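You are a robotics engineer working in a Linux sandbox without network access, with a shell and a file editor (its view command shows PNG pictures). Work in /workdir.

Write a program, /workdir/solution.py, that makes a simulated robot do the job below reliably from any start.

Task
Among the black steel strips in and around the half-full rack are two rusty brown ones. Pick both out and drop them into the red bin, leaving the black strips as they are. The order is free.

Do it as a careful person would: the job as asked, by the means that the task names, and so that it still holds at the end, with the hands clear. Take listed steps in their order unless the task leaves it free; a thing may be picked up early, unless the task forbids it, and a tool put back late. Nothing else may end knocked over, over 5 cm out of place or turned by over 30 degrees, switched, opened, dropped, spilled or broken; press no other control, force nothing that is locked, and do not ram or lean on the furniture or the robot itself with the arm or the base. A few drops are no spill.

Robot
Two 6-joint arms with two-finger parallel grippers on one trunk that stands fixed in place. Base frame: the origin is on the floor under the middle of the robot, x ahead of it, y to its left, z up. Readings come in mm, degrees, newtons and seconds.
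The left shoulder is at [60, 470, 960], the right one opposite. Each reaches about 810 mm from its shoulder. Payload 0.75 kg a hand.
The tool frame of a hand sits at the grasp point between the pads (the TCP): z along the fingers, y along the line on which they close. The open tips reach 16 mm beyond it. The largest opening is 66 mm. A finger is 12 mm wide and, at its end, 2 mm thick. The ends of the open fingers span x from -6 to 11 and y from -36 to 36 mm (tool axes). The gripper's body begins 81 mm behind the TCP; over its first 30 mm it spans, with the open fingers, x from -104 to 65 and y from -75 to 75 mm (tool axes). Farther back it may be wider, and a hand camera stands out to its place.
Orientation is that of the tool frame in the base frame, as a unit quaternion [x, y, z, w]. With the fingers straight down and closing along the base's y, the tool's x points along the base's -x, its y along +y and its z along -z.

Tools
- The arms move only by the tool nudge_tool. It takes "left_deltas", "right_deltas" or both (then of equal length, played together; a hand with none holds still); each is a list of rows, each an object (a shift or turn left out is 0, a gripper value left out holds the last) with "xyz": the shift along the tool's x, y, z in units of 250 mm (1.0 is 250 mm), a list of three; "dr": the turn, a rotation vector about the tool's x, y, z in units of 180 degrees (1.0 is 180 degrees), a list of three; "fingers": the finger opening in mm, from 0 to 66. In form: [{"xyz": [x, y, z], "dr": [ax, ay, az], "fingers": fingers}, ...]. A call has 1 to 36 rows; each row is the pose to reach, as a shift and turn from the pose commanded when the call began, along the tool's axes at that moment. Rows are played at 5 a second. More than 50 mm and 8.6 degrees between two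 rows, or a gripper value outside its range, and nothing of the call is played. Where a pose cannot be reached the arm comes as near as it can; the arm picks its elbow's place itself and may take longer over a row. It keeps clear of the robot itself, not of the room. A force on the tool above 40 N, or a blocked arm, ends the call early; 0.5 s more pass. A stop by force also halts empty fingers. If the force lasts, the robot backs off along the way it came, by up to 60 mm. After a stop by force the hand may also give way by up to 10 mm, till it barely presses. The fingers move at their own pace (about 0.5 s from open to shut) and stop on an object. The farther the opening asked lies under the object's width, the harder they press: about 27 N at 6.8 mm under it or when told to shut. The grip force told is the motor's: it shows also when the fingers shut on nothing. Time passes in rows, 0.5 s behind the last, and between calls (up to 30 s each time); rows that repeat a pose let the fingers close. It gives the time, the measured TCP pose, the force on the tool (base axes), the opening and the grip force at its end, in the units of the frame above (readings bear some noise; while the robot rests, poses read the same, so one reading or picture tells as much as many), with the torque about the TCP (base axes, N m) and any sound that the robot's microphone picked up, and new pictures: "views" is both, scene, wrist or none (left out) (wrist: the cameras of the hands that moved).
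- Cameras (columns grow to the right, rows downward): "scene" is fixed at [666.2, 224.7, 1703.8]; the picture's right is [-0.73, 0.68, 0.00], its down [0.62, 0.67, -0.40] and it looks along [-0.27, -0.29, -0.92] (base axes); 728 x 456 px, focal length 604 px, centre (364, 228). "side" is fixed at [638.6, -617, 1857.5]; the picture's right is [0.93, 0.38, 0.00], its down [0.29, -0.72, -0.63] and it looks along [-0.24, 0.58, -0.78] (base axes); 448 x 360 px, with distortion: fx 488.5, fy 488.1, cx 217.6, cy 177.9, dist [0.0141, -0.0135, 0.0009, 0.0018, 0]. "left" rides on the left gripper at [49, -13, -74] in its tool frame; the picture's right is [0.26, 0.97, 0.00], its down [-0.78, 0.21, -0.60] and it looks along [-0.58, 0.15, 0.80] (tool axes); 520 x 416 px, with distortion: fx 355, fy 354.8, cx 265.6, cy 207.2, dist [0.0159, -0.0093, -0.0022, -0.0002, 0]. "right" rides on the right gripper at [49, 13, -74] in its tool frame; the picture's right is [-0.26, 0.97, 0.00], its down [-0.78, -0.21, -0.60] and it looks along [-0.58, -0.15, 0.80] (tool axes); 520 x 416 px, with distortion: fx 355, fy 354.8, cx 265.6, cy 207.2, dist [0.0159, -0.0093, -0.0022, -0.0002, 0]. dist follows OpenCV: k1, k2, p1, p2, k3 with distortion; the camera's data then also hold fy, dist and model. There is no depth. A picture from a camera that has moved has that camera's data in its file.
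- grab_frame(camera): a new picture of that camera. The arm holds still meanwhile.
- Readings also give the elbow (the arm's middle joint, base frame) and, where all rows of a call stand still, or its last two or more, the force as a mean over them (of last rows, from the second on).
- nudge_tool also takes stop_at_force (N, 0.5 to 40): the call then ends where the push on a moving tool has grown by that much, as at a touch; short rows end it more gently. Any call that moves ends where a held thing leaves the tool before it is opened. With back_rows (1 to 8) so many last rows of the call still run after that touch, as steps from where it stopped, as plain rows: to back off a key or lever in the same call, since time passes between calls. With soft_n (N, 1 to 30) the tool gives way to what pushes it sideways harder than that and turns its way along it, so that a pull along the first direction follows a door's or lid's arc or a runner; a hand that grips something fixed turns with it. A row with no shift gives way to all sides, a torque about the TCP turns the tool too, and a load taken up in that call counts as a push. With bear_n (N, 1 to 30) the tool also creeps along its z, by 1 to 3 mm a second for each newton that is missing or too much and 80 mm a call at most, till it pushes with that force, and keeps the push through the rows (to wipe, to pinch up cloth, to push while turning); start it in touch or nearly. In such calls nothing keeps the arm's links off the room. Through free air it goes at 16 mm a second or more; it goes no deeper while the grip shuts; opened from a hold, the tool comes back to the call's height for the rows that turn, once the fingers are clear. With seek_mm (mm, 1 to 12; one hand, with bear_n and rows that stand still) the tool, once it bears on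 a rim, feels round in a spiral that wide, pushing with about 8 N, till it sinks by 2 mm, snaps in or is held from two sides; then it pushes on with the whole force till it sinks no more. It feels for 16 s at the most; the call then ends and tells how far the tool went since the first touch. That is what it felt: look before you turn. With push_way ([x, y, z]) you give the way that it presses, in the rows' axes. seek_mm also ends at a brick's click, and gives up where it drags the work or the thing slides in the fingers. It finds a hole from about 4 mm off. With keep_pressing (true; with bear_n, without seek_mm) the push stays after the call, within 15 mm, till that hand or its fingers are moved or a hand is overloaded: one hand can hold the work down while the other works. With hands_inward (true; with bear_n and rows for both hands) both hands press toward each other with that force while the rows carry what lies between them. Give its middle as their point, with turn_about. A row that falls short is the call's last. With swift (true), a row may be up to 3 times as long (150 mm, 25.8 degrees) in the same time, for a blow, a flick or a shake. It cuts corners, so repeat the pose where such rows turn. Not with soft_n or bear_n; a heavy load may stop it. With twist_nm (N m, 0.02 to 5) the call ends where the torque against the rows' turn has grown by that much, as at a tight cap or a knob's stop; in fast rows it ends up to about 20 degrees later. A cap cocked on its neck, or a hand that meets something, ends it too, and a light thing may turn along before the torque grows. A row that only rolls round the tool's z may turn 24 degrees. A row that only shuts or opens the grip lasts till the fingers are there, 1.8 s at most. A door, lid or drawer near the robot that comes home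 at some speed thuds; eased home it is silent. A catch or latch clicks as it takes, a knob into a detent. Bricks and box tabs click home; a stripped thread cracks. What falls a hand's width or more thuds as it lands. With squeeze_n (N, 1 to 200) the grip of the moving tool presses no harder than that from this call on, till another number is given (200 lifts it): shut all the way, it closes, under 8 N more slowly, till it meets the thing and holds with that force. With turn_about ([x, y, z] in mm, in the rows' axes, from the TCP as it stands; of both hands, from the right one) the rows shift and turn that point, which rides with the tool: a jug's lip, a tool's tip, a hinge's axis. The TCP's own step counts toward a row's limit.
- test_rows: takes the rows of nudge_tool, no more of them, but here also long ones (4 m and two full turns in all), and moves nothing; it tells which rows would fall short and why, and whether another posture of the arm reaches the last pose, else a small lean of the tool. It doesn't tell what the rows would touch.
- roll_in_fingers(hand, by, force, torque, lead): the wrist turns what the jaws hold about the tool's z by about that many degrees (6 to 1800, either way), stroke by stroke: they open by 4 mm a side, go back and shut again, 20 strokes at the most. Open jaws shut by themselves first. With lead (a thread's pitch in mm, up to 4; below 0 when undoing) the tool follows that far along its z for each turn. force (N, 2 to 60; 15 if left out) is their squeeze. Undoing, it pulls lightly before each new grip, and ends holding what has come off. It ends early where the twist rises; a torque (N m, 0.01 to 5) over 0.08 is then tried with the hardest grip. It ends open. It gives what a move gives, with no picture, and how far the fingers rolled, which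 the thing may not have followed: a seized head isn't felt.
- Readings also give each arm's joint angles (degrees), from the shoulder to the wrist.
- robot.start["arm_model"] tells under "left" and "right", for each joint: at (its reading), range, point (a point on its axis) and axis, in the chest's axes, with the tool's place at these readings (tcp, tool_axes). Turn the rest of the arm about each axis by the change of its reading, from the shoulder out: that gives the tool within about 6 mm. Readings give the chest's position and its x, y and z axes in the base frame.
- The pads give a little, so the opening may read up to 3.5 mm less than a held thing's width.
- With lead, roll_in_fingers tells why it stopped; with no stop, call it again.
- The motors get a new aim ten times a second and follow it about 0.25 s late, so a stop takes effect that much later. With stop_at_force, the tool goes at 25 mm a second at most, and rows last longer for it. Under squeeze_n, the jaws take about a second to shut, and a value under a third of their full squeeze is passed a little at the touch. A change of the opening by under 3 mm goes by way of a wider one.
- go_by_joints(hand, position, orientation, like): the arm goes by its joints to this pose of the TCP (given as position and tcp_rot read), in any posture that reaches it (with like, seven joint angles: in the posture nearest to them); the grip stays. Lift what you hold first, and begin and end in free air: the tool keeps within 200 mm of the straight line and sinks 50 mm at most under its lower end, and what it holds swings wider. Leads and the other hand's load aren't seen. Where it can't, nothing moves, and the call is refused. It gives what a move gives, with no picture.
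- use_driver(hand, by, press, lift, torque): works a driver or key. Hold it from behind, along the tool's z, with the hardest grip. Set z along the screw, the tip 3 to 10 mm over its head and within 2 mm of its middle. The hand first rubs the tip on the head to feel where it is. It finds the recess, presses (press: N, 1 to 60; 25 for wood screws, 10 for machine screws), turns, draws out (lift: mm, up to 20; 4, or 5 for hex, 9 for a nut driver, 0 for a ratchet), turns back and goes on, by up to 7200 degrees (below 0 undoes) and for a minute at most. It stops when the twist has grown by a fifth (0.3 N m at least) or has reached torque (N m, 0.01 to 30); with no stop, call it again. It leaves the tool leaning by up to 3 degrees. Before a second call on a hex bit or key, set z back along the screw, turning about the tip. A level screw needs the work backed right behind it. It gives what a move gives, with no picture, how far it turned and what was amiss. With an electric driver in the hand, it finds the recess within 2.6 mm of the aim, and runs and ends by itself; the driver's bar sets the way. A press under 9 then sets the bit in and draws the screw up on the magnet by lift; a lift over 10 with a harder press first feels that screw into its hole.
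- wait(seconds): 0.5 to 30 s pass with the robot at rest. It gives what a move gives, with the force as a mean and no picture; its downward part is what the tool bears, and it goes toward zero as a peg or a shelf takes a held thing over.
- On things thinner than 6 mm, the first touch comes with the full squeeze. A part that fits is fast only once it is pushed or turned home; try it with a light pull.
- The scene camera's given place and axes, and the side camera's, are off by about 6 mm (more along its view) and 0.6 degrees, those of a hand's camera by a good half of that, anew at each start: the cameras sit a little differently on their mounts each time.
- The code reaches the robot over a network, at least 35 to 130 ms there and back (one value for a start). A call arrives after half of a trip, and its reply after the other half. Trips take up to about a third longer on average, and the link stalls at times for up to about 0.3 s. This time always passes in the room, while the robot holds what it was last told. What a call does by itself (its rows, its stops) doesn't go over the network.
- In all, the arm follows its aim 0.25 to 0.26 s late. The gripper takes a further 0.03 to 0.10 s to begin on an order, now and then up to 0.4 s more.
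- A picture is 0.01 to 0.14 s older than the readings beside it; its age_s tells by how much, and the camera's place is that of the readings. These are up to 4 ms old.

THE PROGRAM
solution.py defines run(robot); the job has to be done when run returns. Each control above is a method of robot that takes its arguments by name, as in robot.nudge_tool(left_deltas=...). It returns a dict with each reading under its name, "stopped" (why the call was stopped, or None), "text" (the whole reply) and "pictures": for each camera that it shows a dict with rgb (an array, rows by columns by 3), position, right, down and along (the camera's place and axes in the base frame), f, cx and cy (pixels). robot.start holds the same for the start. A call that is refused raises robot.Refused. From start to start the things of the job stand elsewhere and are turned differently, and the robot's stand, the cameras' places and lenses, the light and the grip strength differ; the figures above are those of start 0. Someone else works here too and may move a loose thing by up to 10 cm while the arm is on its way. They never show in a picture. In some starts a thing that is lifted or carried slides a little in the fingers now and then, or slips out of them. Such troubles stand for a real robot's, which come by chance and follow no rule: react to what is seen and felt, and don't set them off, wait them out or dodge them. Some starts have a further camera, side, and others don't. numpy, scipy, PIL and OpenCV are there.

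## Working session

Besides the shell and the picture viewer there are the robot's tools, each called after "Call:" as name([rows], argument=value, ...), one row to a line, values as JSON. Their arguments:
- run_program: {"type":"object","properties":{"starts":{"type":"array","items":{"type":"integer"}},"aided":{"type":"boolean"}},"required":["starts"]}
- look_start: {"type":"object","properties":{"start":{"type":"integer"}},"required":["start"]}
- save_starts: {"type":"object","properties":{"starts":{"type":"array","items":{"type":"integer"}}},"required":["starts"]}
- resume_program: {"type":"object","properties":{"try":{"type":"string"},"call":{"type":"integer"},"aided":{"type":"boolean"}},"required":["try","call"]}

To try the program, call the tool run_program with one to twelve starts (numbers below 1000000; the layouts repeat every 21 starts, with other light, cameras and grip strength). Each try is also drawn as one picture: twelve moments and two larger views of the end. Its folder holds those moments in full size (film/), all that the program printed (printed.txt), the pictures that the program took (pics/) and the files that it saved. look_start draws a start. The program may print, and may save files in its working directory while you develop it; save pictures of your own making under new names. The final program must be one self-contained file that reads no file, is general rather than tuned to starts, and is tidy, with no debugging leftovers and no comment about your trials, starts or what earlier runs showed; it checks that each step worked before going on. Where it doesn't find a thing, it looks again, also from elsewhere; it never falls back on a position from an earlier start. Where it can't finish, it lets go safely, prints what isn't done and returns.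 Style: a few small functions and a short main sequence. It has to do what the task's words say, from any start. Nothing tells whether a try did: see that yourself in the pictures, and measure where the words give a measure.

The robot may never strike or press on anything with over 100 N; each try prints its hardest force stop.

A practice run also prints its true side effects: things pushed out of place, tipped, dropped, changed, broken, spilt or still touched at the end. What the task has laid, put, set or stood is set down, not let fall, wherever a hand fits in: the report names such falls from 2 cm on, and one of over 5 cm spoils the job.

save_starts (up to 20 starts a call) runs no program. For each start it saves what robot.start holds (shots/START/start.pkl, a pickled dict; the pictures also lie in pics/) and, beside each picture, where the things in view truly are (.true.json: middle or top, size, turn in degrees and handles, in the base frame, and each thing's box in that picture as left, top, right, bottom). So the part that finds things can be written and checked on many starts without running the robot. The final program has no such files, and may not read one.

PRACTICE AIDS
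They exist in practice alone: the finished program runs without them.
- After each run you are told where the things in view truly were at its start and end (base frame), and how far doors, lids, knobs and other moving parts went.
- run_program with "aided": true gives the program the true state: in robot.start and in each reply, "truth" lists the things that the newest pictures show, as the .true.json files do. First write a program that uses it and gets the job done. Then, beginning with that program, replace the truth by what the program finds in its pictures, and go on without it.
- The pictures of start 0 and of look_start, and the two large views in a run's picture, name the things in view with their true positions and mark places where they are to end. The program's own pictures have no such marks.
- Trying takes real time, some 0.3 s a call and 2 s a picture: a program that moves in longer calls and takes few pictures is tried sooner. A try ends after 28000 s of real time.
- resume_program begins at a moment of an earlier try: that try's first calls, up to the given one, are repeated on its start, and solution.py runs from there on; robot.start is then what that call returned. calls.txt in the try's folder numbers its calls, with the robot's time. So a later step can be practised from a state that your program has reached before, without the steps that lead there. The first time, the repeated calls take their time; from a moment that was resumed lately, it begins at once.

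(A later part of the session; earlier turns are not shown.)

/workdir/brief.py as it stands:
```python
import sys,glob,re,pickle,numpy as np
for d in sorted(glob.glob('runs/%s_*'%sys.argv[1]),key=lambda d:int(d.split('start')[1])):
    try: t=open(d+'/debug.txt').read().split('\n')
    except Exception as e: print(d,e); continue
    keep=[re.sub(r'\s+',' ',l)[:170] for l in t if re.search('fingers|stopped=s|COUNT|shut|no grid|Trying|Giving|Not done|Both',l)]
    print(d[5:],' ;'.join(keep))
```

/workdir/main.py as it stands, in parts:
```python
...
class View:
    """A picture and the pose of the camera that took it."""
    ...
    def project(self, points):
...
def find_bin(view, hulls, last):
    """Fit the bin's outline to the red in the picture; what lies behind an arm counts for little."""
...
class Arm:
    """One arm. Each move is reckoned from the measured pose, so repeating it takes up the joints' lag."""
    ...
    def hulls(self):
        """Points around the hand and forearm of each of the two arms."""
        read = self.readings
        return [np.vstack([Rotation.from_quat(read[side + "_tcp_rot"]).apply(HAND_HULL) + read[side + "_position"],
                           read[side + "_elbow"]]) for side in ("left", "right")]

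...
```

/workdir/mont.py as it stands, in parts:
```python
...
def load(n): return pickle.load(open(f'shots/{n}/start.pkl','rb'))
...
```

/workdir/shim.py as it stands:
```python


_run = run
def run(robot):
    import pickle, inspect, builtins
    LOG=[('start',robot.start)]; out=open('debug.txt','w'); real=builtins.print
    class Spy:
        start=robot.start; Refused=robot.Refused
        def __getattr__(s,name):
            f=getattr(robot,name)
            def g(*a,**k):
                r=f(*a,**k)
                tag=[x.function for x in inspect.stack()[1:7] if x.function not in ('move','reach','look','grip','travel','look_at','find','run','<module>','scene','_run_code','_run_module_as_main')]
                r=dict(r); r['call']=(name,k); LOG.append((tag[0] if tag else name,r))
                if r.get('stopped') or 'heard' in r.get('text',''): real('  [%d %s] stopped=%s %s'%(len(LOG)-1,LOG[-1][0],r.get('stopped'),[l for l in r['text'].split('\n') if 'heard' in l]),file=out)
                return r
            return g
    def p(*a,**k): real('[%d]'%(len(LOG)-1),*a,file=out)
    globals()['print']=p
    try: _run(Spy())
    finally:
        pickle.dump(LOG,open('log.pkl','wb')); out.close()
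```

```bash
cd /workdir && python3 brief.py 024 | cut -c1-260; grep -h " bin " runs/024_start139/debug.txt; python3 - <<'E'
import pickle,numpy as np,cv2
from main import *
L=pickle.load(open('runs/024_start139/log.pkl','rb'))
class R: pass
last=None
for i,(tag,r) in enumerate(L):
    if 'right_position' in r: last=r
    if 'right_position' in r and (i<6 or 28<=i<=42): print(i,tag,r['time'],r['right_position'],r['right_width'],np.round(r['right_ft_force']),[l for l in r.get('text','').split('\n') if 'sound' in l or 'heard' in l])
    if 'scene' in r.get('pictures',{}):
        q=R(); q.start=dict(last); q.start['pictures']=L[0][1]['pictures']; b=find_bin(View(r['pictures']['scene']),Arm(q,'right').hulls(),None); print(i,tag,'   scene bin',b.middle.round(),round(b.yaw))
ims=[]
for n in (135,107):
    L=pickle.load(open('runs/024_start%d/log.pkl'%n,'rb')); s=L[0][1]; e=[r for t,r in L if 'left_position' in r][-1]
    print(n,s['left_position'],s['left_ft_force'],s['left_ft_torque'],s['left_joint angles'],'->',e['left_position'],e['left_ft_force'])
    row=[]
    for cam in ('scene','side'):
        v=View(s['pictures'][cam]); u=v.project(np.array(s['left_position'])+[0,-20,90])[0].astype(int); h=110 if cam=='scene' else 80
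        im=np.pad(s['pictures'][cam]['rgb'],((200,200),(200,200),(0,0)))[u[1]+200-h:u[1]+200+h,u[0]+200-h:u[0]+200+h]
        row.append(cv2.resize((255*(im/255.)**0.6).astype(np.uint8),(416,416),interpolation=cv2.INTER_CUBIC))
    row.append(s['pictures']['left']['rgb']); ims.append(np.hstack(row))
cv2.imwrite('/tmp/o.png',np.vstack(ims)[...,::-1])
E
```

```text
024_start34 [4] fingers [-1.3 0.5 -1.9] [ 0.1 0.3 -0.1 -0.3] ;[18] shut [-1.7 -1.1 1.8] 3.2 ;[34] COUNT 1 ;[48] shut [-1.4 0.3 0.6] 1.2 ;[66] COUNT 2 ;[67] Both rusty strips are in the bin.
024_start45 [4] fingers [-2. -0.1 -1.7] [-0.4 -1.5 0.3 1.4] ;[18] shut [-0.7 -0.4 -0.2] 3.2 ;[36] COUNT 1 ;[53] shut [-0.6 0.8 2. ] 1.0 ;[70] COUNT 2 ;[71] Both rusty strips are in the bin.
024_start107 [6] fingers [-1.8 -0.8 -1. ] [-0.2 -1. 0.2 0.9] ;[19] shut [ 1.5 0.5 -0.3] 3.4 ;[36] COUNT 1 ;[50] shut [0.2 0.5 0.2] 1.4 ;[68] COUNT 2 ;[69] Both rusty strips are in the bin.
024_start135 [4] fingers [-5.7 -6.4 2.8] [-0.4 -1.5 0.3 1.4] ;[18] shut [1.3 1.5 1.2] 3.1 ;[34] COUNT 1 ;[47] shut [ 0.7 0.3 -0.5] 1.1 ;[64] COUNT 2 ;[65] Both rusty strips are in the bin.
024_start139 [4] fingers [ 1.1 -2.8 -6.9] [-0.2 -1. 0.2 0.9] ;[18] shut [-3.6 -0. -0.1] 3.2 ;[35] COUNT 2 ;[53] shut [ 0.2 -1.1 2.4] 1.0 ;[75] COUNT 2 ;[76] Both rusty strips are in the bin.
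024_start144 [6] fingers [-7.1 -1.9 2. ] [-0.3 -1.1 0.3 1. ] ;[20] shut [-2.1 0.4 0.6] 1.0 ;[37] COUNT 1 ;[52] shut [0.6 1.3 1.9] 1.0 ;[71] COUNT 2 ;[72] Both rusty strips are in the bin.
024_start149 [4] fingers [-5.4 0.4 1.1] [-0.2 -0.7 0.2 0.7] ;[18] shut [-2.8 0.4 0.7] 3.4 ;[35] COUNT 1 ;[50] shut [-0.7 0.2 0.9] 1.2 ;[69] COUNT 2 ;[70] Both rusty strips are in the bin.
024_start158 [6] fingers [-6. -2.8 3.1] [ 0.1 0.6 -0.1 -0.6] ;[20] shut [-2. 0.5 -1. ] 3.2 ;[38] COUNT 1 ;[53] shut [ 0.5 -0.3 1.5] 1.1 ;[76] COUNT 2 ;[77] Both rusty strips are in the bin.
[30] bin [524.  44. 910.] [532.  42.] 1.0
[63] bin [488.   5. 912.] [495. -35.] 1.0
[69] bin [482. -51. 911.] [496. -37.] 1.0
0 start 0.0 [318.1, -156.6, 1050.9] 66.0 [0. 0. 0.] []
0 start    scene bin [533.  55.] -9
1 grab_frame    scene bin [533.  55.] -9
2 look_for_bin    scene bin [533.  55.] -9
3 sight_fingertips 6.0 [526.5, 7.7, 977.0] 40.0 [-17. -17.  -4.] []
5 move_strips    scene bin [533.  55.] -7
26 look_for_bin    scene bin [533.  55.] -9
28 deliver 33.5 [520.3, 41.1, 992.7] 1.0 [-21. -20.  -5.] []
29 deliver 34.9 [524.5, 44.0, 909.6] 1.0 [4. 5. 5.] []
30 look_for_bin    scene bin [531.  42.] -6
31 deliver 37.5 [523.8, 43.7, 905.2] 30.0 [-6. -5.  2.] []
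32 check_bin 38.8 [523.3, 41.0, 940.3] 30.0 [-3. -0. -8.] []
33 check_bin 39.9 [524.8, 42.4, 979.7] 30.0 [12. 11. -2.] []
34 check_bin 40.9 [544.5, 12.1, 977.2] 66.0 [-3. -3. -8.] []
36 move_strips    scene bin [499.  -3.] -6
37 survey 44.6 [349.2, -17.2, 980.6] 66.0 [13. 17. -0.] []
39 hover 46.2 [311.2, 39.0, 930.7] 66.0 [ -9. -21.  -4.] []
40 hover 47.1 [310.3, 43.1, 914.8] 66.0 [-10. -21.  -3.] []
42 hover 48.7 [305.8, 42.1, 883.6] 66.0 [4. 9. 3.] []
59 look_for_bin    scene bin [498.  17.] -9
63 look_for_bin    scene bin [495. -35.] -1
69 look_for_bin    scene bin [497. -37.] 1
135 [398.2, 164.2, 1118.8] [1.2, -0.2, -2.6] [0.14, 0.62, 0.07] [42.4, 23.1, 0.0, 46.2, -0.7, 109.9, 44.5] -> [401.8, 167.0, 1118.2] [2.2, 1.5, -1.3]
107 [403.6, 266.7, 1051.4] [0.7, 0.4, 0.0] [-0.08, -0.05, -0.05] [30.7, 8.3, 0.0, 81.2, -0.2, 91.4, 30.1] -> [403.8, 266.9, 1051.6] [-0.1, 0.6, 0.5]
```

View /tmp/o.png

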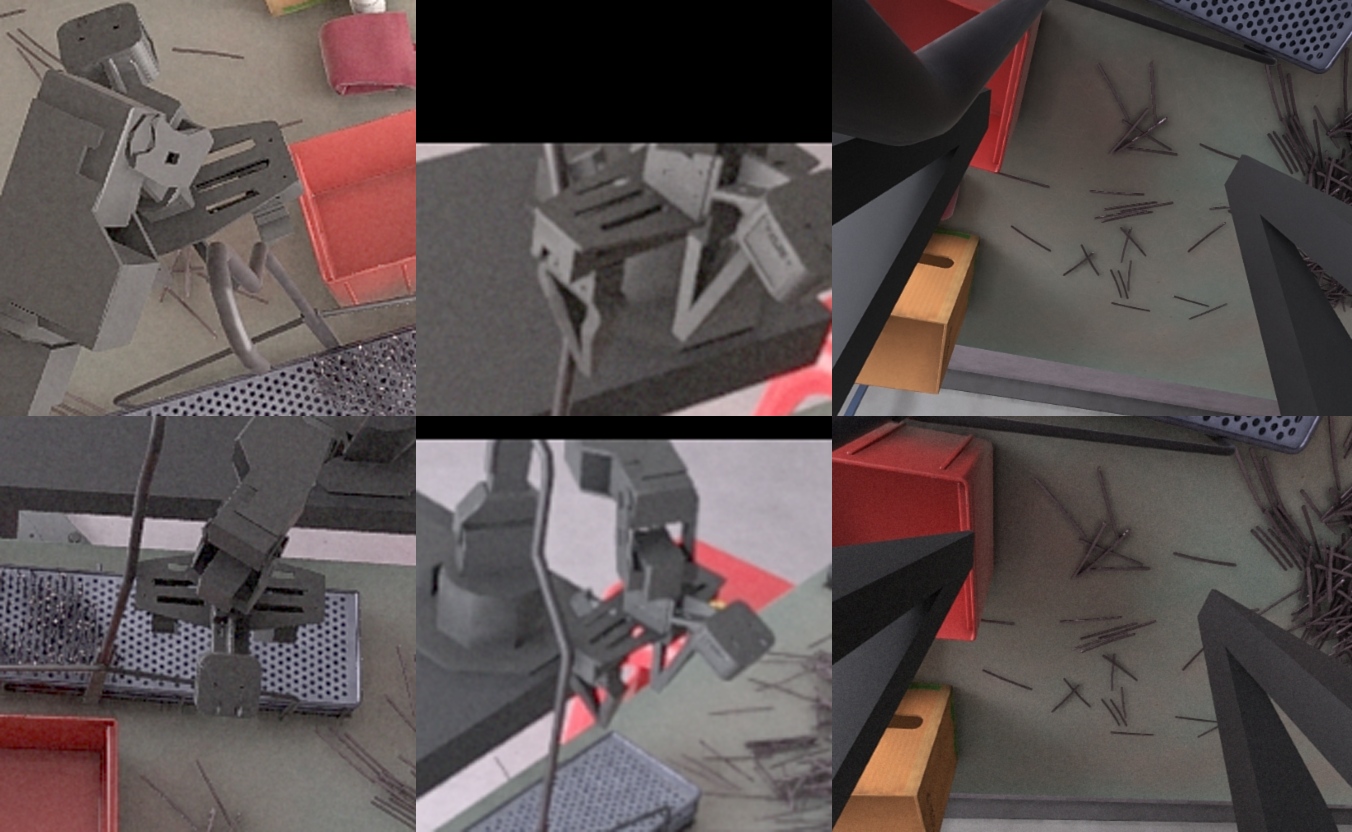

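```bash
cd /workdir && cat src/a_head.py src/b_see.py
```

```text
"""Pick the two rusty strips out of the rack and drop them into the red bin.

The scene camera finds the rack and the bin. The right hand does the work, leaning away from its
shoulder so that its camera looks down on the fingertips. The rack's hole pattern tells how that
camera truly stands, which the motors' readings do not. Lengths are in mm, angles in degrees.
"""
import copy

import cv2
import numpy as np
from scipy import ndimage
from scipy.optimize import least_squares, minimize
from scipy.spatial.transform import Rotation

# The things.
TABLE_Z, PLATE_Z, TIP_Z, RIM_Z = 740.0, 790.0, 830.0, 865.0
STRIP_LENGTH = 85.0
RACK_HALF = np.array([65.0, 290.0])
BIN_HALF = np.array([75.0, 117.0])
PITCH = 10.0
HOLE_GRID = PITCH * np.array([[1.0, 0.0], [0.5, 0.75 ** 0.5]])

# The robot.
SHOULDER = np.array([60.0, -470.0, 960.0])
HAND_LENGTH, WRIST_REACH = 200.0, 580.0
HAND_HULL = np.array([(0, 0, 20), (0, 85, -75), (0, -85, -75), (0, 85, -125), (0, -85, -125), (80, 25, -70),
                      (80, -25, -70), (-115, 0, -90), (-115, 0, -150), (0, 0, -160), (0, 0, -220)])
FINGER_APEX = np.array([5.3, 0.0, 16.0])
PAD = np.array([2.5, 0.0, 8.0])
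GRIP_DEPTH = 13.0
CARRY_Z, PARK_Z, RIM_CLEARANCE = 975.0, 1000.0, 22.0
ASIDE = np.array([300.0, -270.0, 1020.0])
LOOKOUTS = [(0, -200), (0, -260), (0, -145), (0, -90), (-40, -230), (30, -230), (30, -120), (-40, -120)]
OPEN, NARROW = 66.0, 14.0
UP = np.array([0.0, 0.0, 1.0])


# ---------------------------------------------------------------- seeing

class View:
    """A picture and the pose of the camera that took it."""

    def __init__(self, picture):
        self.rgb = picture["rgb"].astype(np.float32)
        self.pos = np.array(picture["position"], float)
        self.rot = Rotation.from_matrix(np.array([picture[k] for k in ("right", "down", "along")]).T)
        self.focal = np.array([picture["f"], picture.get("fy", picture["f"])], float)
        self.centre = np.array([picture["cx"], picture["cy"]], float)
        self.dist = np.array(picture.get("dist", np.zeros(5)), float)

    def moved(self, turn, shift):
        other = copy.copy(self)
        other.rot, other.pos = turn * self.rot, self.pos + shift
        return other

    def shifted(self, shift):
        return self.moved(Rotation.identity(), shift)

    def project(self, points):
        q = self.rot.inv().apply(np.reshape(points, (-1, 3)) - self.pos)
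        x, y = np.clip(q[:, :2] / np.maximum(q[:, 2:], 1.0), -1.3, 1.3).T
        k1, k2, p1, p2, k3 = self.dist
        r2 = x * x + y * y
        gain = 1 + r2 * (k1 + r2 * (k2 + r2 * k3))
        bent = np.c_[x * gain + 2 * p1 * x * y + p2 * (r2 + 2 * x * x),
                     y * gain + 2 * p2 * x * y + p1 * (r2 + 2 * y * y)]
        return bent * self.focal + self.centre

    def rays(self, pixels):
        flat = (np.reshape(pixels, (-1, 1, 2)) - self.centre) / self.focal
        flat = cv2.undistortPoints(flat, np.eye(3), self.dist)[:, 0]
        rays = self.rot.apply(np.c_[flat, np.ones(len(flat))])
        return rays / np.linalg.norm(rays, axis=1, keepdims=True)

    def on_level(self, pixels, z):
        rays = self.rays(pixels)
        return self.pos + rays * (z - self.pos[2]) / rays[:, 2:]

    def plan(self, layer, middle, z, half, step):
        """A layer of the picture as a map of the level z: columns along x, rows along y."""
        span = np.arange(-half, half + step / 2, step)
        x, y = np.meshgrid(middle[0] + span, middle[1] + span)
        pixels = self.project(np.c_[x.ravel(), y.ravel(), np.full(x.size, z)])
        return cv2.remap(layer, pixels.reshape(*x.shape, 2).astype(np.float32), None, cv2.INTER_LINEAR)


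class Box:
    """An upright box seen from above; its own x runs across it and its own y along it."""

    def __init__(self, x, y, yaw, half):
        self.middle, self.half = np.array([x, y], float), half
        self.yaw = (yaw + 90) % 180 - 90
        self.axes = Rotation.from_euler("z", self.yaw, degrees=True).as_matrix()[:2, :2]

    def at(self, across, along, z):
        return np.r_[self.middle + self.axes @ [across, along], z]

    def local(self, points):
        return (np.asarray(points)[..., :2] - self.middle) @ self.axes

    def outside(self, points):
        """How far points lie outside the outline; negative inside."""
        return (np.abs(self.local(points)) - self.half).max(axis=-1)

    def corners(self, z, grow=0.0):
        return [self.at(*(self.half + grow) * s, z) for s in ((1, 1), (1, -1), (-1, -1), (-1, 1))]


def blur(image, sigma):
    return cv2.GaussianBlur(image, (0, 0), sigma)


def search_box(view, evidence, z, half):
    """The box on the level z, within the robot's reach, that holds the most evidence."""
    middle, span, step = np.array([450.0, 50.0]), 600, 5
    plan = view.plan(evidence, middle, z, span, step)
    cells = np.arange(-60, 61) * step
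    cells = np.dstack(np.meshgrid(cells, cells))
    best = (-np.inf, None)
    for yaw in range(-90, 90, 3):
        inside = (Box(0, 0, yaw, half).outside(cells) < 0).astype(np.float32)
        score = cv2.filter2D(plan, -1, inside / inside.sum(), borderType=cv2.BORDER_CONSTANT)
        score[:, :75] = -np.inf
        _, top, _, cell = cv2.minMaxLoc(score)
        if top > best[0]:
            best = (top, Box(*(middle - span + np.array(cell) * step), yaw, half))
    return best


def find_rack(view):
    """The rack is the long patch that is both bluish and finely patterned."""
    _, green, blue = cv2.split(blur(view.rgb, 2.0))
    bluish = (blue - green) / (blue + green + 10)
    grey = np.log(view.rgb.mean(axis=2) + 15)
    pattern = cv2.medianBlur(blur(np.abs(blur(grey, 0.6) - blur(grey, 2.0)), 1.0), 5)
    bluish -= np.median(bluish)
    evidence = np.clip(bluish / 0.04, 0, 1) * np.clip(pattern / 0.015 - 1, 0, 1)
    floor = ndimage.maximum_filter(ndimage.minimum_filter(grey, 7) > np.log(135), 35)
    evidence[floor | (bluish < -0.01)] = -0.5
    score, rack = search_box(view, evidence, PLATE_Z, RACK_HALF)
    return rack if score > 0.1 else None


def is_red(rgb):
    red, green, blue = cv2.split(rgb)
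    return (red > 1.55 * green + 4) & (np.abs(blue - green) < 0.13 * (red - green) + 2)


def outline_mask(view, points):
    hull = cv2.convexHull(np.round(view.project(points) * 16).astype(np.int32))
    return cv2.fillConvexPoly(np.zeros(view.rgb.shape[:2], np.uint8), hull, 1, shift=4) > 0


def find_bin(view, hulls, last):
    """Fit the bin's outline to the red in the picture; what lies behind an arm counts for little."""
    red = is_red(blur(view.rgb, 1.0))
    hidden = np.any([outline_mask(view, hull) for hull in hulls], axis=0)
    evidence = np.where(red, 1.0, np.where(hidden, -0.1, -2.0)).astype(np.float32)

    def outline(pose):
        box = Box(*pose, BIN_HALF)
        return outline_mask(view, box.corners(RIM_Z) + box.corners(TABLE_Z, -4))

    def refine(pose):
        return minimize(lambda pose: -evidence[outline(pose)].sum(), pose, method="Nelder-Mead",
                        options={"initial_simplex": pose + 12 * np.eye(4, 3), "xatol": 1, "fatol": 30})

    _, rough = search_box(view, evidence, (TABLE_Z + RIM_Z) / 2, BIN_HALF)
    guesses = [np.r_[rough.middle, rough.yaw + turn] for turn in (0, 90)]
    if last is not None:
        guesses.append(np.r_[last.middle, last.yaw])
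    pose = min(map(refine, guesses), key=lambda fit: fit.fun).x
    inside = outline(pose)
    good = red[inside].mean() > 0.25 and (red | hidden)[inside].mean() > 0.8
    return Box(*pose, BIN_HALF) if good else None


def find_fingertips(view, expected):
    """The inner front corners of the two dark fingers against the red bin, in pixels, or None."""
    _, labels = cv2.connectedComponents(np.uint8(~is_red(blur(view.rgb, 0.6))))
    pixels = np.argwhere(np.bincount(labels.ravel())[labels] * (labels > 0) > 2000)[:, ::-1]
    corners = []
    for guess, way in zip(view.project(expected), ([0.6, -0.8], [-0.7, -0.7])):
        near = pixels[np.linalg.norm(pixels - guess, axis=1) < 45]
        if len(near) < 100:
            return None
        reach = near @ way
        corners.append(near[reach > reach.max() - 1].mean(axis=0) + 1.5 * np.array(way))
        if np.linalg.norm(corners[-1] - guess) > 40:
            return None
    return np.array(corners)


def find_holes(view, middle):
    """Places of the dark round holes in the rack's plate, as this view's pose has them."""
    half, step = 90, 1 / 3
    plan = view.plan(np.log(view.rgb.mean(axis=2) + 12), middle, PLATE_Z, half, step)
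    radius = np.hypot(*np.mgrid[-15:16, -15:16]) * step
    match = cv2.matchTemplate(plan, blur(np.float32(radius > 3), 1.5), cv2.TM_CCOEFF_NORMED,
                              mask=np.float32(radius < 5.2))
    match = np.where(np.abs(match) <= 1, match, 0)
    peak = (match == ndimage.maximum_filter(match, 15)) & (match > 0.7)
    row, col = np.argwhere(peak[1:-1, 1:-1]).T + 1

    def between(before, after):
        return (before - after) / (2 * (before + after - 2 * match[row, col]) - 1e-9)

    cells = np.c_[col + between(match[row, col - 1], match[row, col + 1]),
                  row + between(match[row - 1, col], match[row + 1, col])]
    return middle[:2] - half + (cells + 15) * step


def snap_to_grid(holes, middle):
    """Grow a regular grid from a well-surrounded hole: the holes that fit, and their ideal places."""
    spots = holes @ [1, 1j]
    links = spots[None] - spots[:, None]
    neighbours = np.abs(np.abs(links) - PITCH) < 0.25 * PITCH
    seed = np.argmax(neighbours.sum(axis=1) - np.linalg.norm(holes - middle[:2], axis=1) / 25)
    if neighbours[seed].sum() < 3:
        return None
    local = links[neighbours & (np.abs(links[seed]) < 20)[:, None]]
    heading = np.exp(1j * np.angle((local ** 6).sum()) / 6)
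    grid = links[seed] / heading * PITCH / np.abs(local).mean()
    grid, seen = np.c_[grid.real, grid.imag], holes - holes[seed]
    for reach, slack in ((22, 3), (32, 2), (45, 1.5), (65, 1.2), (100, 1), (150, 0.7), (150, 0.6)):
        ideal = np.round(grid @ np.linalg.inv(HOLE_GRID)) @ HOLE_GRID
        fits = (np.linalg.norm(grid - ideal, axis=1) < slack) & (np.abs(links[seed]) < reach)
        if fits.sum() < (6 if reach < 40 else 12):
            return None
        if reach < 40:
            affine = np.c_[seen, np.ones(len(seen))]
            grid = affine @ np.linalg.lstsq(affine[fits], ideal[fits], rcond=None)[0]
        else:
            warp = cv2.findHomography(seen[fits], ideal[fits])[0]
            if warp is None:
                return None
            grid = cv2.perspectiveTransform(seen[None], warp)[0]
    ideal = ideal[fits] @ [1, 1j] * heading + spots[seed]
    return holes[fits], np.c_[ideal.real, ideal.imag]


def true_view(view, middle):
    """The view with its tilt and height set right by the holes around a point, or None."""
    holes = find_holes(view, middle)
    grid = snap_to_grid(holes, middle) if len(holes) >= 12 else None
    if grid is None:
        return None
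    seen, ideal = (np.c_[points, np.full(len(points), PLATE_Z)] for points in grid)
    pixels = view.project(seen)

    def posed(x):
        return view.moved(Rotation.from_rotvec(x[:3] / 100), x[3:])

    fit = least_squares(lambda x: (posed(x).project(ideal) - pixels).ravel(), np.zeros(6),
                        loss="soft_l1", f_scale=0.5)
    plausible = np.linalg.norm(fit.x[:3]) < 20 and abs(fit.x[5]) < 30 and np.std(fit.fun) < 1.5
    return posed(fit.x) if plausible else None


def rusty_patches(view, in_bin=False):
    """The pixels of each thin rusty patch: redder than wood, yellower than the bin."""
    rgb = blur(view.rgb, 1.3 if in_bin else 0.8)
    red, green, blue = cv2.split(rgb)
    light = (red + green + blue) / 3 + 10
    rust = np.minimum(red - green, 3 * (green - blue)) / light
    width = int(np.clip(4000 / max(view.pos[2] - TIP_Z, 1), 15, 51)) | 1
    around = cv2.morphologyEx(blur(rust, 1.5), cv2.MORPH_OPEN, np.ones((width, width), np.uint8))
    thin = rust - np.maximum(around, 0)
    rusty = (thin > 0.13) & (green - blue < 0.75 * (red - green))
    grown = cv2.dilate(np.uint8(rusty), np.ones((7, 7), np.uint8))
    count, labels = cv2.connectedComponents(grown)
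    strong = np.bincount(labels[rusty & (thin > 0.22) & (rust > (0.24 if in_bin else 0.33))], minlength=count)
    backdrop = is_red(rgb) & (red > 40) if in_bin else red - green < 0.2 * light
    patches = []
    for label in np.flatnonzero(strong >= 3):
        ring = (cv2.dilate(np.uint8(labels == label), np.ones((9, 9), np.uint8)) > 0) & (grown == 0)
        if backdrop[ring].sum() > 0.85 * ring.sum():
            patches.append(np.argwhere(rusty & (labels == label))[:, ::-1])
    return patches


def standing_tips(view, rack):
    """Where the tips of rusty strips standing in the rack are."""
    tips = []
    for patch in rusty_patches(view):
        points = view.on_level(patch, TIP_Z)
        out = np.linalg.norm((points - view.pos)[:, :2], axis=1)
        tip = points[out > out.max() - 3].mean(axis=0)
        if rack.outside(tip) < 10:
            tips.append(tip)
    return tips


def count_in_bin(view):
    """How many straight rusty lines, up to two, lie on the bin's floor."""
    pixels = np.vstack([np.zeros((0, 2))] + rusty_patches(view, in_bin=True))
    count = 0
    while count < 2 and len(pixels) > 30:
        points = view.on_level(pixels, TABLE_Z + 7)[:, :2] @ [1, 1j]
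        turned = points * np.exp(1j * np.radians(np.arange(180)))[:, None]
        lanes = ((row.real, np.abs(row.imag - lane)) for row in turned for lane in np.unique(row.imag.round()))
        along, off = max(lanes, key=lambda lane: np.clip(3.5 - lane[1], 0, None).sum())
        if len(np.unique(along[off < 2.5].round())) < 0.35 * STRIP_LENGTH:
            break
        pixels, count = pixels[off > 4], count + 1
    return count
```

```bash
cd /workdir && cat src/c_move.py src/d_job.py; cat build.py
```

```text
# ---------------------------------------------------------------- moving

class Trouble(Exception):
    """A step did not work."""


class Arm:
    """One arm. Each move is reckoned from the measured pose, so repeating it takes up the joints' lag."""

    def __init__(self, robot, side):
        self.robot, self.side = robot, side
        self.take(robot.start)
        view = View(robot.start["pictures"][side])
        self.eye, self.eye_turn = self.rot.inv().apply(view.pos - self.pos), self.rot.inv() * view.rot
        self.eye_error = np.zeros(3)

    def take(self, reply):
        self.readings, self.stopped, self.width = reply, reply.get("stopped"), reply[self.side + "_width"]
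        self.pos = np.array(reply[self.side + "_position"], float)
        self.rot = Rotation.from_quat(reply[self.side + "_tcp_rot"])

    def hulls(self):
        """Points around the hand and forearm of each of the two arms."""
        read = self.readings
        return [np.vstack([Rotation.from_quat(read[side + "_tcp_rot"]).apply(HAND_HULL) + read[side + "_position"],
                           read[side + "_elbow"]]) for side in ("left", "right")]

    def move(self, pos, rot=None, fingers=None, pace=25.0, rest=0, **options):
        """Go in a straight line, at most pace mm a row.

        With the elbow nearly straight, the joints' friction can pass for a force: one such stop is let pass.
        """
        shift = self.rot.inv().apply(pos - self.pos)
        turn = np.zeros(3) if rot is None else (self.rot.inv() * rot).as_rotvec(degrees=True)
        count = int(max(np.linalg.norm(shift) / pace, np.linalg.norm(turn) / 7)) + 1
        count = min(count, 36 - rest)
        grip = {} if fingers is None else {"fingers": fingers}
        rows = [{"xyz": list(shift * part / 250), "dr": list(turn * part / 180), **grip}
                for part in np.minimum(np.arange(1, count + rest + 1) / count, 1)]
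        before = self.stopped
        self.take(self.robot.nudge_tool(**{self.side + "_deltas": rows}, **options))
        straight = abs(self.readings[self.side + "_joint angles"][3]) < 55
        if self.stopped and (before or not straight or "force" not in self.stopped):
            raise Trouble(f"the {self.side} arm was {self.stopped}")

    def reach(self, pos, rot=None, within=8.0, **options):
        """Move until the readings are near the aim."""
        for _ in range(5):
            self.move(pos, rot, **options)
            if np.linalg.norm(self.pos - pos) < within and not self.stopped:
                return
        if np.linalg.norm(self.pos - pos) > within + 15:
            raise Trouble(f"the {self.side} arm falls short of its aim")

    def grip(self, fingers, **options):
        self.move(self.pos, fingers=fingers, rest=4, **options)

    def shut(self):
        return self.width < 6

    def holding(self):
        return self.shut() and self.width > 0.4

    def look(self):
        view = View(self.robot.grab_frame(camera=self.side)["pictures"][self.side])
        self.rot = view.rot * self.eye_turn.inv()
        self.pos = view.pos - self.rot.apply(self.eye)
        return view.shifted(self.rot.apply(self.eye_error))


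def hand_turn(heading, tilt):
    """Fingers down and leaning toward the heading by tilt, with the camera on the heading's side."""
    return Rotation.from_euler("ZYX", [heading, -tilt, 180], degrees=True)


def stance(pos, tilt, error=Rotation.identity()):
    """The hand's turn at pos: leaning away from the shoulder by tilt, or more if reach needs it."""
    away = pos - SHOULDER
    heading = np.degrees(np.arctan2(away[1], away[0])) + 12
    for tilt in range(tilt, 71):
        rot = error.inv() * hand_turn(heading, tilt)
        if np.linalg.norm(away - HAND_LENGTH * rot.apply(UP)) < WRIST_REACH:
            break
    return rot


def park(arm, rack):
    """Take the left hand out of the way: back and down from the tall hook at the rack's middle, then aside.

    A hand that is already past the hook stays: it is not in the way, and moving it could catch the hook.
    """
    if rack.local(arm.pos).sum() > 40:
        return
    x, y = min(arm.pos[0], rack.middle[0] - 140), arm.pos[1]
    for stop in ([x, y, PARK_Z], [x, max(y, rack.middle[1] + 160), PARK_Z]):
        arm.reach(np.array(stop), within=20)


def draw_out(arm):
    """Lift straight out of the rack; a first swing about the shoulder takes up that joint's friction."""
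    start, rot = arm.pos, arm.rot
    axis = np.cross(start - SHOULDER, UP)
    swing = Rotation.from_rotvec(1.8 * axis / np.linalg.norm(axis), degrees=True)
    arm.move(SHOULDER + swing.apply(start - SHOULDER), swing * rot)
    for _ in range(20):
        risen = arm.pos[2] - start[2]
        print("  lift", np.round(arm.pos - start, 1), arm.width)  #DBG
        if risen > 52:
            return
        arm.move(start + UP * (risen + (5 if risen < 5 else 16)), rot, pace=6)
    raise Trouble("the hand does not rise")


def travel(arm, pos, tilt, **options):
    """Rise to the carrying height first, then go across."""
    if arm.pos[2] < TIP_Z + 35:
        draw_out(arm)
    if arm.pos[2] < CARRY_Z - 15:
        high = np.r_[arm.pos[:2], CARRY_Z]
        arm.reach(high, stance(high, tilt), within=15)
    arm.reach(pos, stance(pos, tilt), within=25, **options)


def look_at(arm, target, beyond, **options):
    """A picture from where the target lies that many degrees beyond the fingertips."""
    sight = Rotation.from_euler("y", beyond, degrees=True).apply(FINGER_APEX - arm.eye)
    pos = np.r_[target[:2], CARRY_Z]
    for _ in range(12):
        rot = stance(pos, 25)
        eye, ray = pos + rot.apply(arm.eye), rot.apply(sight)
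        pos += 0.3 * (target - eye - ray * (target[2] - eye[2]) / ray[2])
    travel(arm, pos, 25, **options)
    return arm.look()


# ---------------------------------------------------------------- the job

def find(arm, name, finder):
    """Look for a thing with each fixed camera; failing that, take the hand out of the view and look again."""
    for again in (False, True):
        if again:
            travel(arm, ASIDE, 25)
        for camera in ("scene", "side"):
            if camera in arm.robot.start["pictures"]:
                thing = finder(View(arm.robot.grab_frame(camera=camera)["pictures"][camera]))
                if thing is not None:
                    return thing
    raise Trouble(f"the {name} is not to be seen")


def look_for_bin(arm, last=None):
    return find(arm, "bin", lambda view: find_bin(view, arm.hulls(), last))


def sight_fingertips(arm):
    """Learn how the camera truly sits on the hand, from the fingertips seen against the bin."""
    target = look_for_bin(arm).at(0, 0, TIP_Z)
    for opening in (40, 40, 34, 28, 28):
        view = look_at(arm, target, 0, fingers=opening, rest=3)
        half = np.array([0, arm.width / 2, 0])
        corners = arm.pos + arm.rot.apply([FINGER_APEX - half, FINGER_APEX + half])
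        pixels = find_fingertips(view, corners)
        if pixels is not None:
            fit = least_squares(lambda shift: (view.shifted(shift).project(corners) - pixels).ravel(), np.zeros(3))
            print("fingers", np.round(arm.rot.inv().apply(fit.x), 1), np.round(fit.fun, 1))  #DBG
            if np.abs(fit.fun).max() < 2.5:
                arm.eye_error = arm.rot.inv().apply(fit.x)
                return
        red = np.argwhere(is_red(blur(view.rgb, 2.0)))[:, ::-1]
        if len(red) > 10000:
            target = view.on_level(np.median(red, axis=0), TIP_Z)[0]
        else:
            target = look_for_bin(arm).at(0, 0, TIP_Z)


def survey(arm, rack, tried):
    """The nearest rusty strip in the rack that has not been tried too often, or None."""
    for across, along in LOOKOUTS:
        view = look_at(arm, rack.at(across, along, TIP_Z), -8, fingers=OPEN)
        tips = [tip for tip in standing_tips(view, rack)
                if sum(np.linalg.norm(tip - other) < 30 for other in tried) < 3]
        print("survey", np.round(tips).tolist())  #DBG
        if tips:
            return min(tips, key=lambda tip: np.linalg.norm(tip - SHOULDER))
    return None


def locate(arm, rack, near, within):
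    """The strip's tip in the frame of the arm's readings, and by how much the hand's turn is misread."""
    view = arm.look()
    true = true_view(view, near)
    if true is None:  #DBG
        print("no grid")  #DBG
    true = true or view
    error = true.rot * view.rot.inv()
    offset = arm.pos - (true.pos + error.apply(arm.pos - view.pos))
    tips = [tip + offset for tip in standing_tips(true, rack)]
    tip = min(tips, key=lambda tip: np.linalg.norm(tip - near), default=None)
    if tip is None or np.linalg.norm((tip - near)[:2]) > within:
        raise Trouble("the strip is lost from sight")
    print("locate", np.round(tip, 1), np.round(tip - arm.pos, 1), np.round(error.as_rotvec(degrees=True), 1))  #DBG
    return tip, error


def hover(arm, rack, tip):
    """Bring the fingertips just over the strip, looking at each step. Returns the pose that grips it."""
    arm.reach(tip + 85 * UP, stance(tip + 85 * UP, 15), within=15, fingers=OPEN)
    tip, error = locate(arm, rack, tip, 45)
    rot = stance(tip + 55 * UP, 15, error)
    arm.reach(tip + 55 * UP, rot, pace=12)
    tip, error = locate(arm, rack, tip, 20)
    arm.move(tip + 35 * UP, rot, fingers=NARROW, pace=8, rest=2)
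    for _ in range(8):
        tip, error = locate(arm, rack, tip, 12)
        goal = tip - GRIP_DEPTH * UP - (error * arm.rot).apply(PAD)
        if np.linalg.norm((goal - arm.pos)[:2]) < 3 and arm.pos[2] < goal[2] + 30:
            return goal, rot
        arm.move(goal + 25 * UP, rot, pace=6, rest=1)
    raise Trouble("the hand does not settle over the strip")


def pick(arm, rack, tip):
    goal, rot = hover(arm, rack, tip)
    arm.reach(goal, rot, within=3, pace=6, rest=1)
    arm.grip(0)
    print("  shut", np.round(goal - arm.pos, 1), arm.width)  #DBG
    if not arm.holding():
        arm.grip(NARROW)
        raise Trouble("the fingers shut on nothing")
    draw_out(arm)
    if not arm.holding():
        raise Trouble("the strip is no longer felt in the fingers")


def drop_spot(bin_):
    """A place well inside the bin's mouth, at the carrying height, that the arm reaches with ease."""
    def cost(spot):
        away = spot - SHOULDER
        strip = spot + 20 * away / np.linalg.norm(away)
        return np.sum((bin_.local(strip) / BIN_HALF) ** 2) + (max(np.linalg.norm(away) - 720, 0) / 60) ** 2

    return min((bin_.at(across, along, CARRY_Z) for across in range(-45, 46, 5) for along in range(-85, 86, 5)),
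               key=cost)


def deliver(arm):
    """Lower the strip into the bin's mouth, make sure that the bin is still there, and let go."""
    bin_ = look_for_bin(arm)
    for _ in range(4):
        spot = drop_spot(bin_)
        rot = stance(spot, 20)
        travel(arm, spot, 20)
        arm.reach(np.r_[spot[:2], RIM_Z + RIM_CLEARANCE - rot.apply(HAND_HULL)[:, 2].min()], rot, within=12)
        bin_ = look_for_bin(arm, bin_)
        print("bin", np.round(arm.pos), np.round(bin_.middle), arm.width)  #DBG
        if np.linalg.norm((drop_spot(bin_) - arm.pos)[:2]) < 30:
            arm.grip(30)
            return bin_
    raise Trouble("the hand does not get over the bin")


def check_bin(arm, bin_, expected):
    """How many rusty strips are seen in the bin; if too few, look again from elsewhere."""
    seen = 0
    for along in (0, -60, -30):
        seen = max(seen, count_in_bin(look_at(arm, bin_.at(0, along, TABLE_Z), -10, fingers=OPEN)))
        print("COUNT", seen)  #DBG
        if seen >= expected:
            return expected
        bin_ = look_for_bin(arm, bin_)
    return seen


def move_strips(arm, tried):
    """Move strips to the bin until both are seen there or no more are found. Returns how many are in it."""
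    drops = done = 0
    for _ in range(8):
        try:
            if not arm.shut():
                rack = find(arm, "rack", find_rack)
                tip = survey(arm, rack, tried)
                if tip is None:
                    break
                tried.append(tip)
                pick(arm, rack, tip)
            bin_ = deliver(arm)
            drops += 1
            done = check_bin(arm, bin_, min(drops, 2))
            if done == 2:
                break
        except (Trouble, arm.robot.Refused) as trouble:
            print(f"Trying again: {trouble}.")
    return done


def finish(arm, tried):
    """Leave the hand open and clear; a strip still in it goes back to where it was taken from."""
    if arm.holding() and tried:
        above = np.r_[tried[-1][:2], CARRY_Z]
        travel(arm, above, 15)
        arm.reach(tried[-1] + 50 * UP, stance(above, 15))
        arm.grip(NARROW)
    travel(arm, ASIDE, 25, fingers=OPEN)


def run(robot):
    arm, tried, done = Arm(robot, "right"), [], 0
    try:
        park(Arm(robot, "left"), find(arm, "rack", find_rack))
        sight_fingertips(arm)
        done = move_strips(arm, tried)
        finish(arm, tried)
    except (Trouble, robot.Refused) as trouble:
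        print(f"Giving up: {trouble}.")
    print("Both rusty strips are in the bin." if done == 2 else
          f"Not done: {2 - done} of the two rusty strips not seen in the bin.")
import glob,sys
code=''.join(open(f).read() for f in sorted(glob.glob('/workdir/src/*.py')))
open('/workdir/main.py','w').write(code)
if len(sys.argv)>1:
    if sys.argv[1]=='final': code=''.join(l for l in code.splitlines(True) if '#DBG' not in l)
    else: code+=''.join(open('/workdir/'+f).read() for f in sys.argv[2:])+open('/workdir/shim.py').read()
    open('/workdir/solution.py','w').write(code)
```

```bash
cd /workdir && ls; ls shots/135 shots/135/* | head -30; cat t_starts3.py; cat shots/135/pics/*scene.true.json | head -80
```

```text
__pycache__
brief.py
build.py
devlib.py
geo.py
kin.py
lat.py
main.py
mont.py
pics
runs
shim.py
shots
showlog.py
solution.py
src
start0
summ.py
t_26.py
t_bin.py
t_binset.py
t_cal.py
t_clear.py
t_col.py
t_det.py
t_drop.py
t_eval.py
t_last.py
t_mask.py
t_ov.py
t_park.py
t_rust.py
t_scene.py
t_slide.py
t_starts.py
t_starts2.py
t_starts3.py
shots/135/start.pkl

shots/135:
pics
start.pkl

shots/135/pics:
000_left.json
000_left.png
000_left.true.json
000_right.json
000_right.png
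000_right.true.json
000_scene.json
000_scene.png
000_scene.true.json
000_side.json
000_side.png
000_side.true.json
import pickle,numpy as np,cv2
from main import *
S=pickle.load(open('/tmp/S.pkl','rb'))
class R: pass
sums=[]
for n,x in sorted(S.items()):
    r=R(); r.start=s=x['start']; a=Arm(r,'left'); rack=Box(*x['est'],RACK_HALF); q=rack.local(a.pos).sum()
    tq=(a.pos[:2]-x['true'][:2])
    if tq[1]<0: sums.append(q); continue
    B=Box(*x['true'][2:],BIN_HALF); line='%d rel %s sum %d'%(n,tq.round(),q)
    for cam in ('scene','side'):
        if cam not in s['pictures']: continue
        v=View(s['pictures'][cam]); m=outline_mask(v,B.corners(RIM_Z)+B.corners(TABLE_Z)); h=outline_mask(v,a.hulls()[0])
        b=find_bin(v,a.hulls(),None)
        line+=' | %s hid %.2f red %.2f err %s'%(cam,h[m].mean(),is_red(blur(v.rgb,1))[m].mean(),None if b is None else (b.middle-B.middle).round())
    print(line)
print('class 1 sums',np.sort(sums).round()[-8:])
{"time_s": 0.0, "things": [{"name": "rusty strip", "centre": [307.0, 32.0, 789.0], "size": [85.0, 4.0, 2.0], "yaw": 147.0, "tilt": 86, "foot_top_z": [747.0, 832.0]}, {"name": "reject bin", "centre": [510.0, 0.0, 802.0], "size": [150.0, 235.0, 125.0], "yaw": 0.0, "tilt": 0, "foot_top_z": [740.0, 865.0], "handles": [[510.0, -115.0, 805.0]], "box": [267, 91, 409, 209]}, {"name": "rusty strip", "centre": [310.0, -99.0, 790.0], "size": [85.0, 4.0, 2.0], "yaw": 178.0, "tilt": 86, "foot_top_z": [747.0, 832.0]}, {"name": "racked strip", "centre": [365.0, -141.0, 792.0], "size": [85.0, 4.0, 2.0], "yaw": 134.0, "tilt": 87, "foot_top_z": [749.0, 834.0]}, {"name": "racked strip", "centre": [376.0, -141.0, 792.0], "size": [85.0, 4.0, 2.0], "yaw": 138.0, "tilt": 88, "foot_top_z": [749.0, 835.0]}, {"name": "racked strip", "centre": [354.0,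 -142.0, 791.0], "size": [85.0, 4.0, 2.0], "yaw": 143.0, "tilt": 86, "foot_top_z": [749.0, 834.0]}, {"name": "racked strip", "centre": [335.0, -143.0, 790.0], "size": [85.0, 4.0, 2.0], "yaw": 177.0, "tilt": 86, "foot_top_z": [748.0, 833.0]}, {"name": "racked strip", "centre": [370.0, -134.0, 792.0], "size": [85.0, 4.0, 2.0], "yaw": 179.0, "tilt": 89, "foot_top_z": [749.0, 834.0]}, {"name": "racked strip", "centre": [361.0, -133.0, 791.0], "size": [85.0, 4.0, 2.0], "yaw": 140.0, "tilt": 88, "foot_top_z": [749.0, 834.0]}, {"name": "racked strip", "centre": [365.0, -125.0, 792.0], "size": [85.0, 4.0, 2.0], "yaw": 153.0, "tilt": 87, "foot_top_z": [749.0, 834.0]}, {"name": "racked strip", "centre": [375.0, -125.0, 792.0], "size": [85.0, 4.0, 2.0], "yaw": 179.0, "tilt": 90, "foot_top_z": [749.0, 834.0]}, {"name": "racked strip", "centre": [355.0, -125.0, 791.0], "size": [85.0, 4.0, 2.0], "yaw": 157.0, "tilt": 86, "foot_top_z": [749.0, 834.0]}, {"name": "racked strip", "centre": [336.0, -126.0, 791.0], "size": [85.0, 4.0, 2.0], "yaw": -141.0, "tilt": 92, "foot_top_z": [748.0, 833.0]}, {"name": "racked strip", "centre": [360.0, -116.0, 791.0], "size": [85.0, 4.0, 2.0], "yaw": 147.0, "tilt": 86, "foot_top_z": [749.0, 834.0]}, {"name": "racked strip", "centre": [351.0, -117.0, 791.0], "size": [85.0, 4.0, 2.0], "yaw": 179.0, "tilt": 89, "foot_top_z": [748.0, 834.0]}, {"name": "racked strip", "centre": [371.0, -115.0, 792.0], "size": [85.0, 4.0, 2.0], "yaw": -178.0, "tilt": 92, "foot_top_z": [749.0, 834.0]}]}
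```

Call:
look_start(start=135)

```text
time: 0.0
left_position: [398.2, 164.2, 1118.8]
left_tcp_rot: [-0.02, 1.0, -0.001, 0.009]
left_ft_force: [1.2, -0.2, -2.6]
left_ft_torque: [0.14, 0.62, 0.07]
left_width: 66.1
left_finger_force: 0.2
left_joint angles: [42.4, 23.1, 0.0, 46.2, -0.7, 109.9, 44.5]
left_elbow: [188.1, 353.8, 1212.9]
right_position: [359.0, -215.5, 1051.6]
right_tcp_rot: [-0.001, 1.0, -0.003, -0.004]
right_ft_force: [0.3, -0.5, -0.9]
right_ft_torque: [0.05, -0.02, -0.02]
right_width: 66.1
right_finger_force: 0.1
right_joint angles: [40.4, 6.8, 0.0, 83.1, 0.0, 90.7, 40.2]
right_elbow: [132.2, -408.9, 1250.9]
chest position: [0.2, -0.0, 959.9]
chest axes: [[1.0, -0.0002, -0.0002], [0.0002, 1.0, 0.0001], [0.0002, -0.0001, 1.0]]
pictures: runs/025_start135/pics/000_scene.png, runs/025_start135/pics/000_right.png, runs/025_start135/pics/000_left.png, runs/025_start135/pics/000_side.png
```

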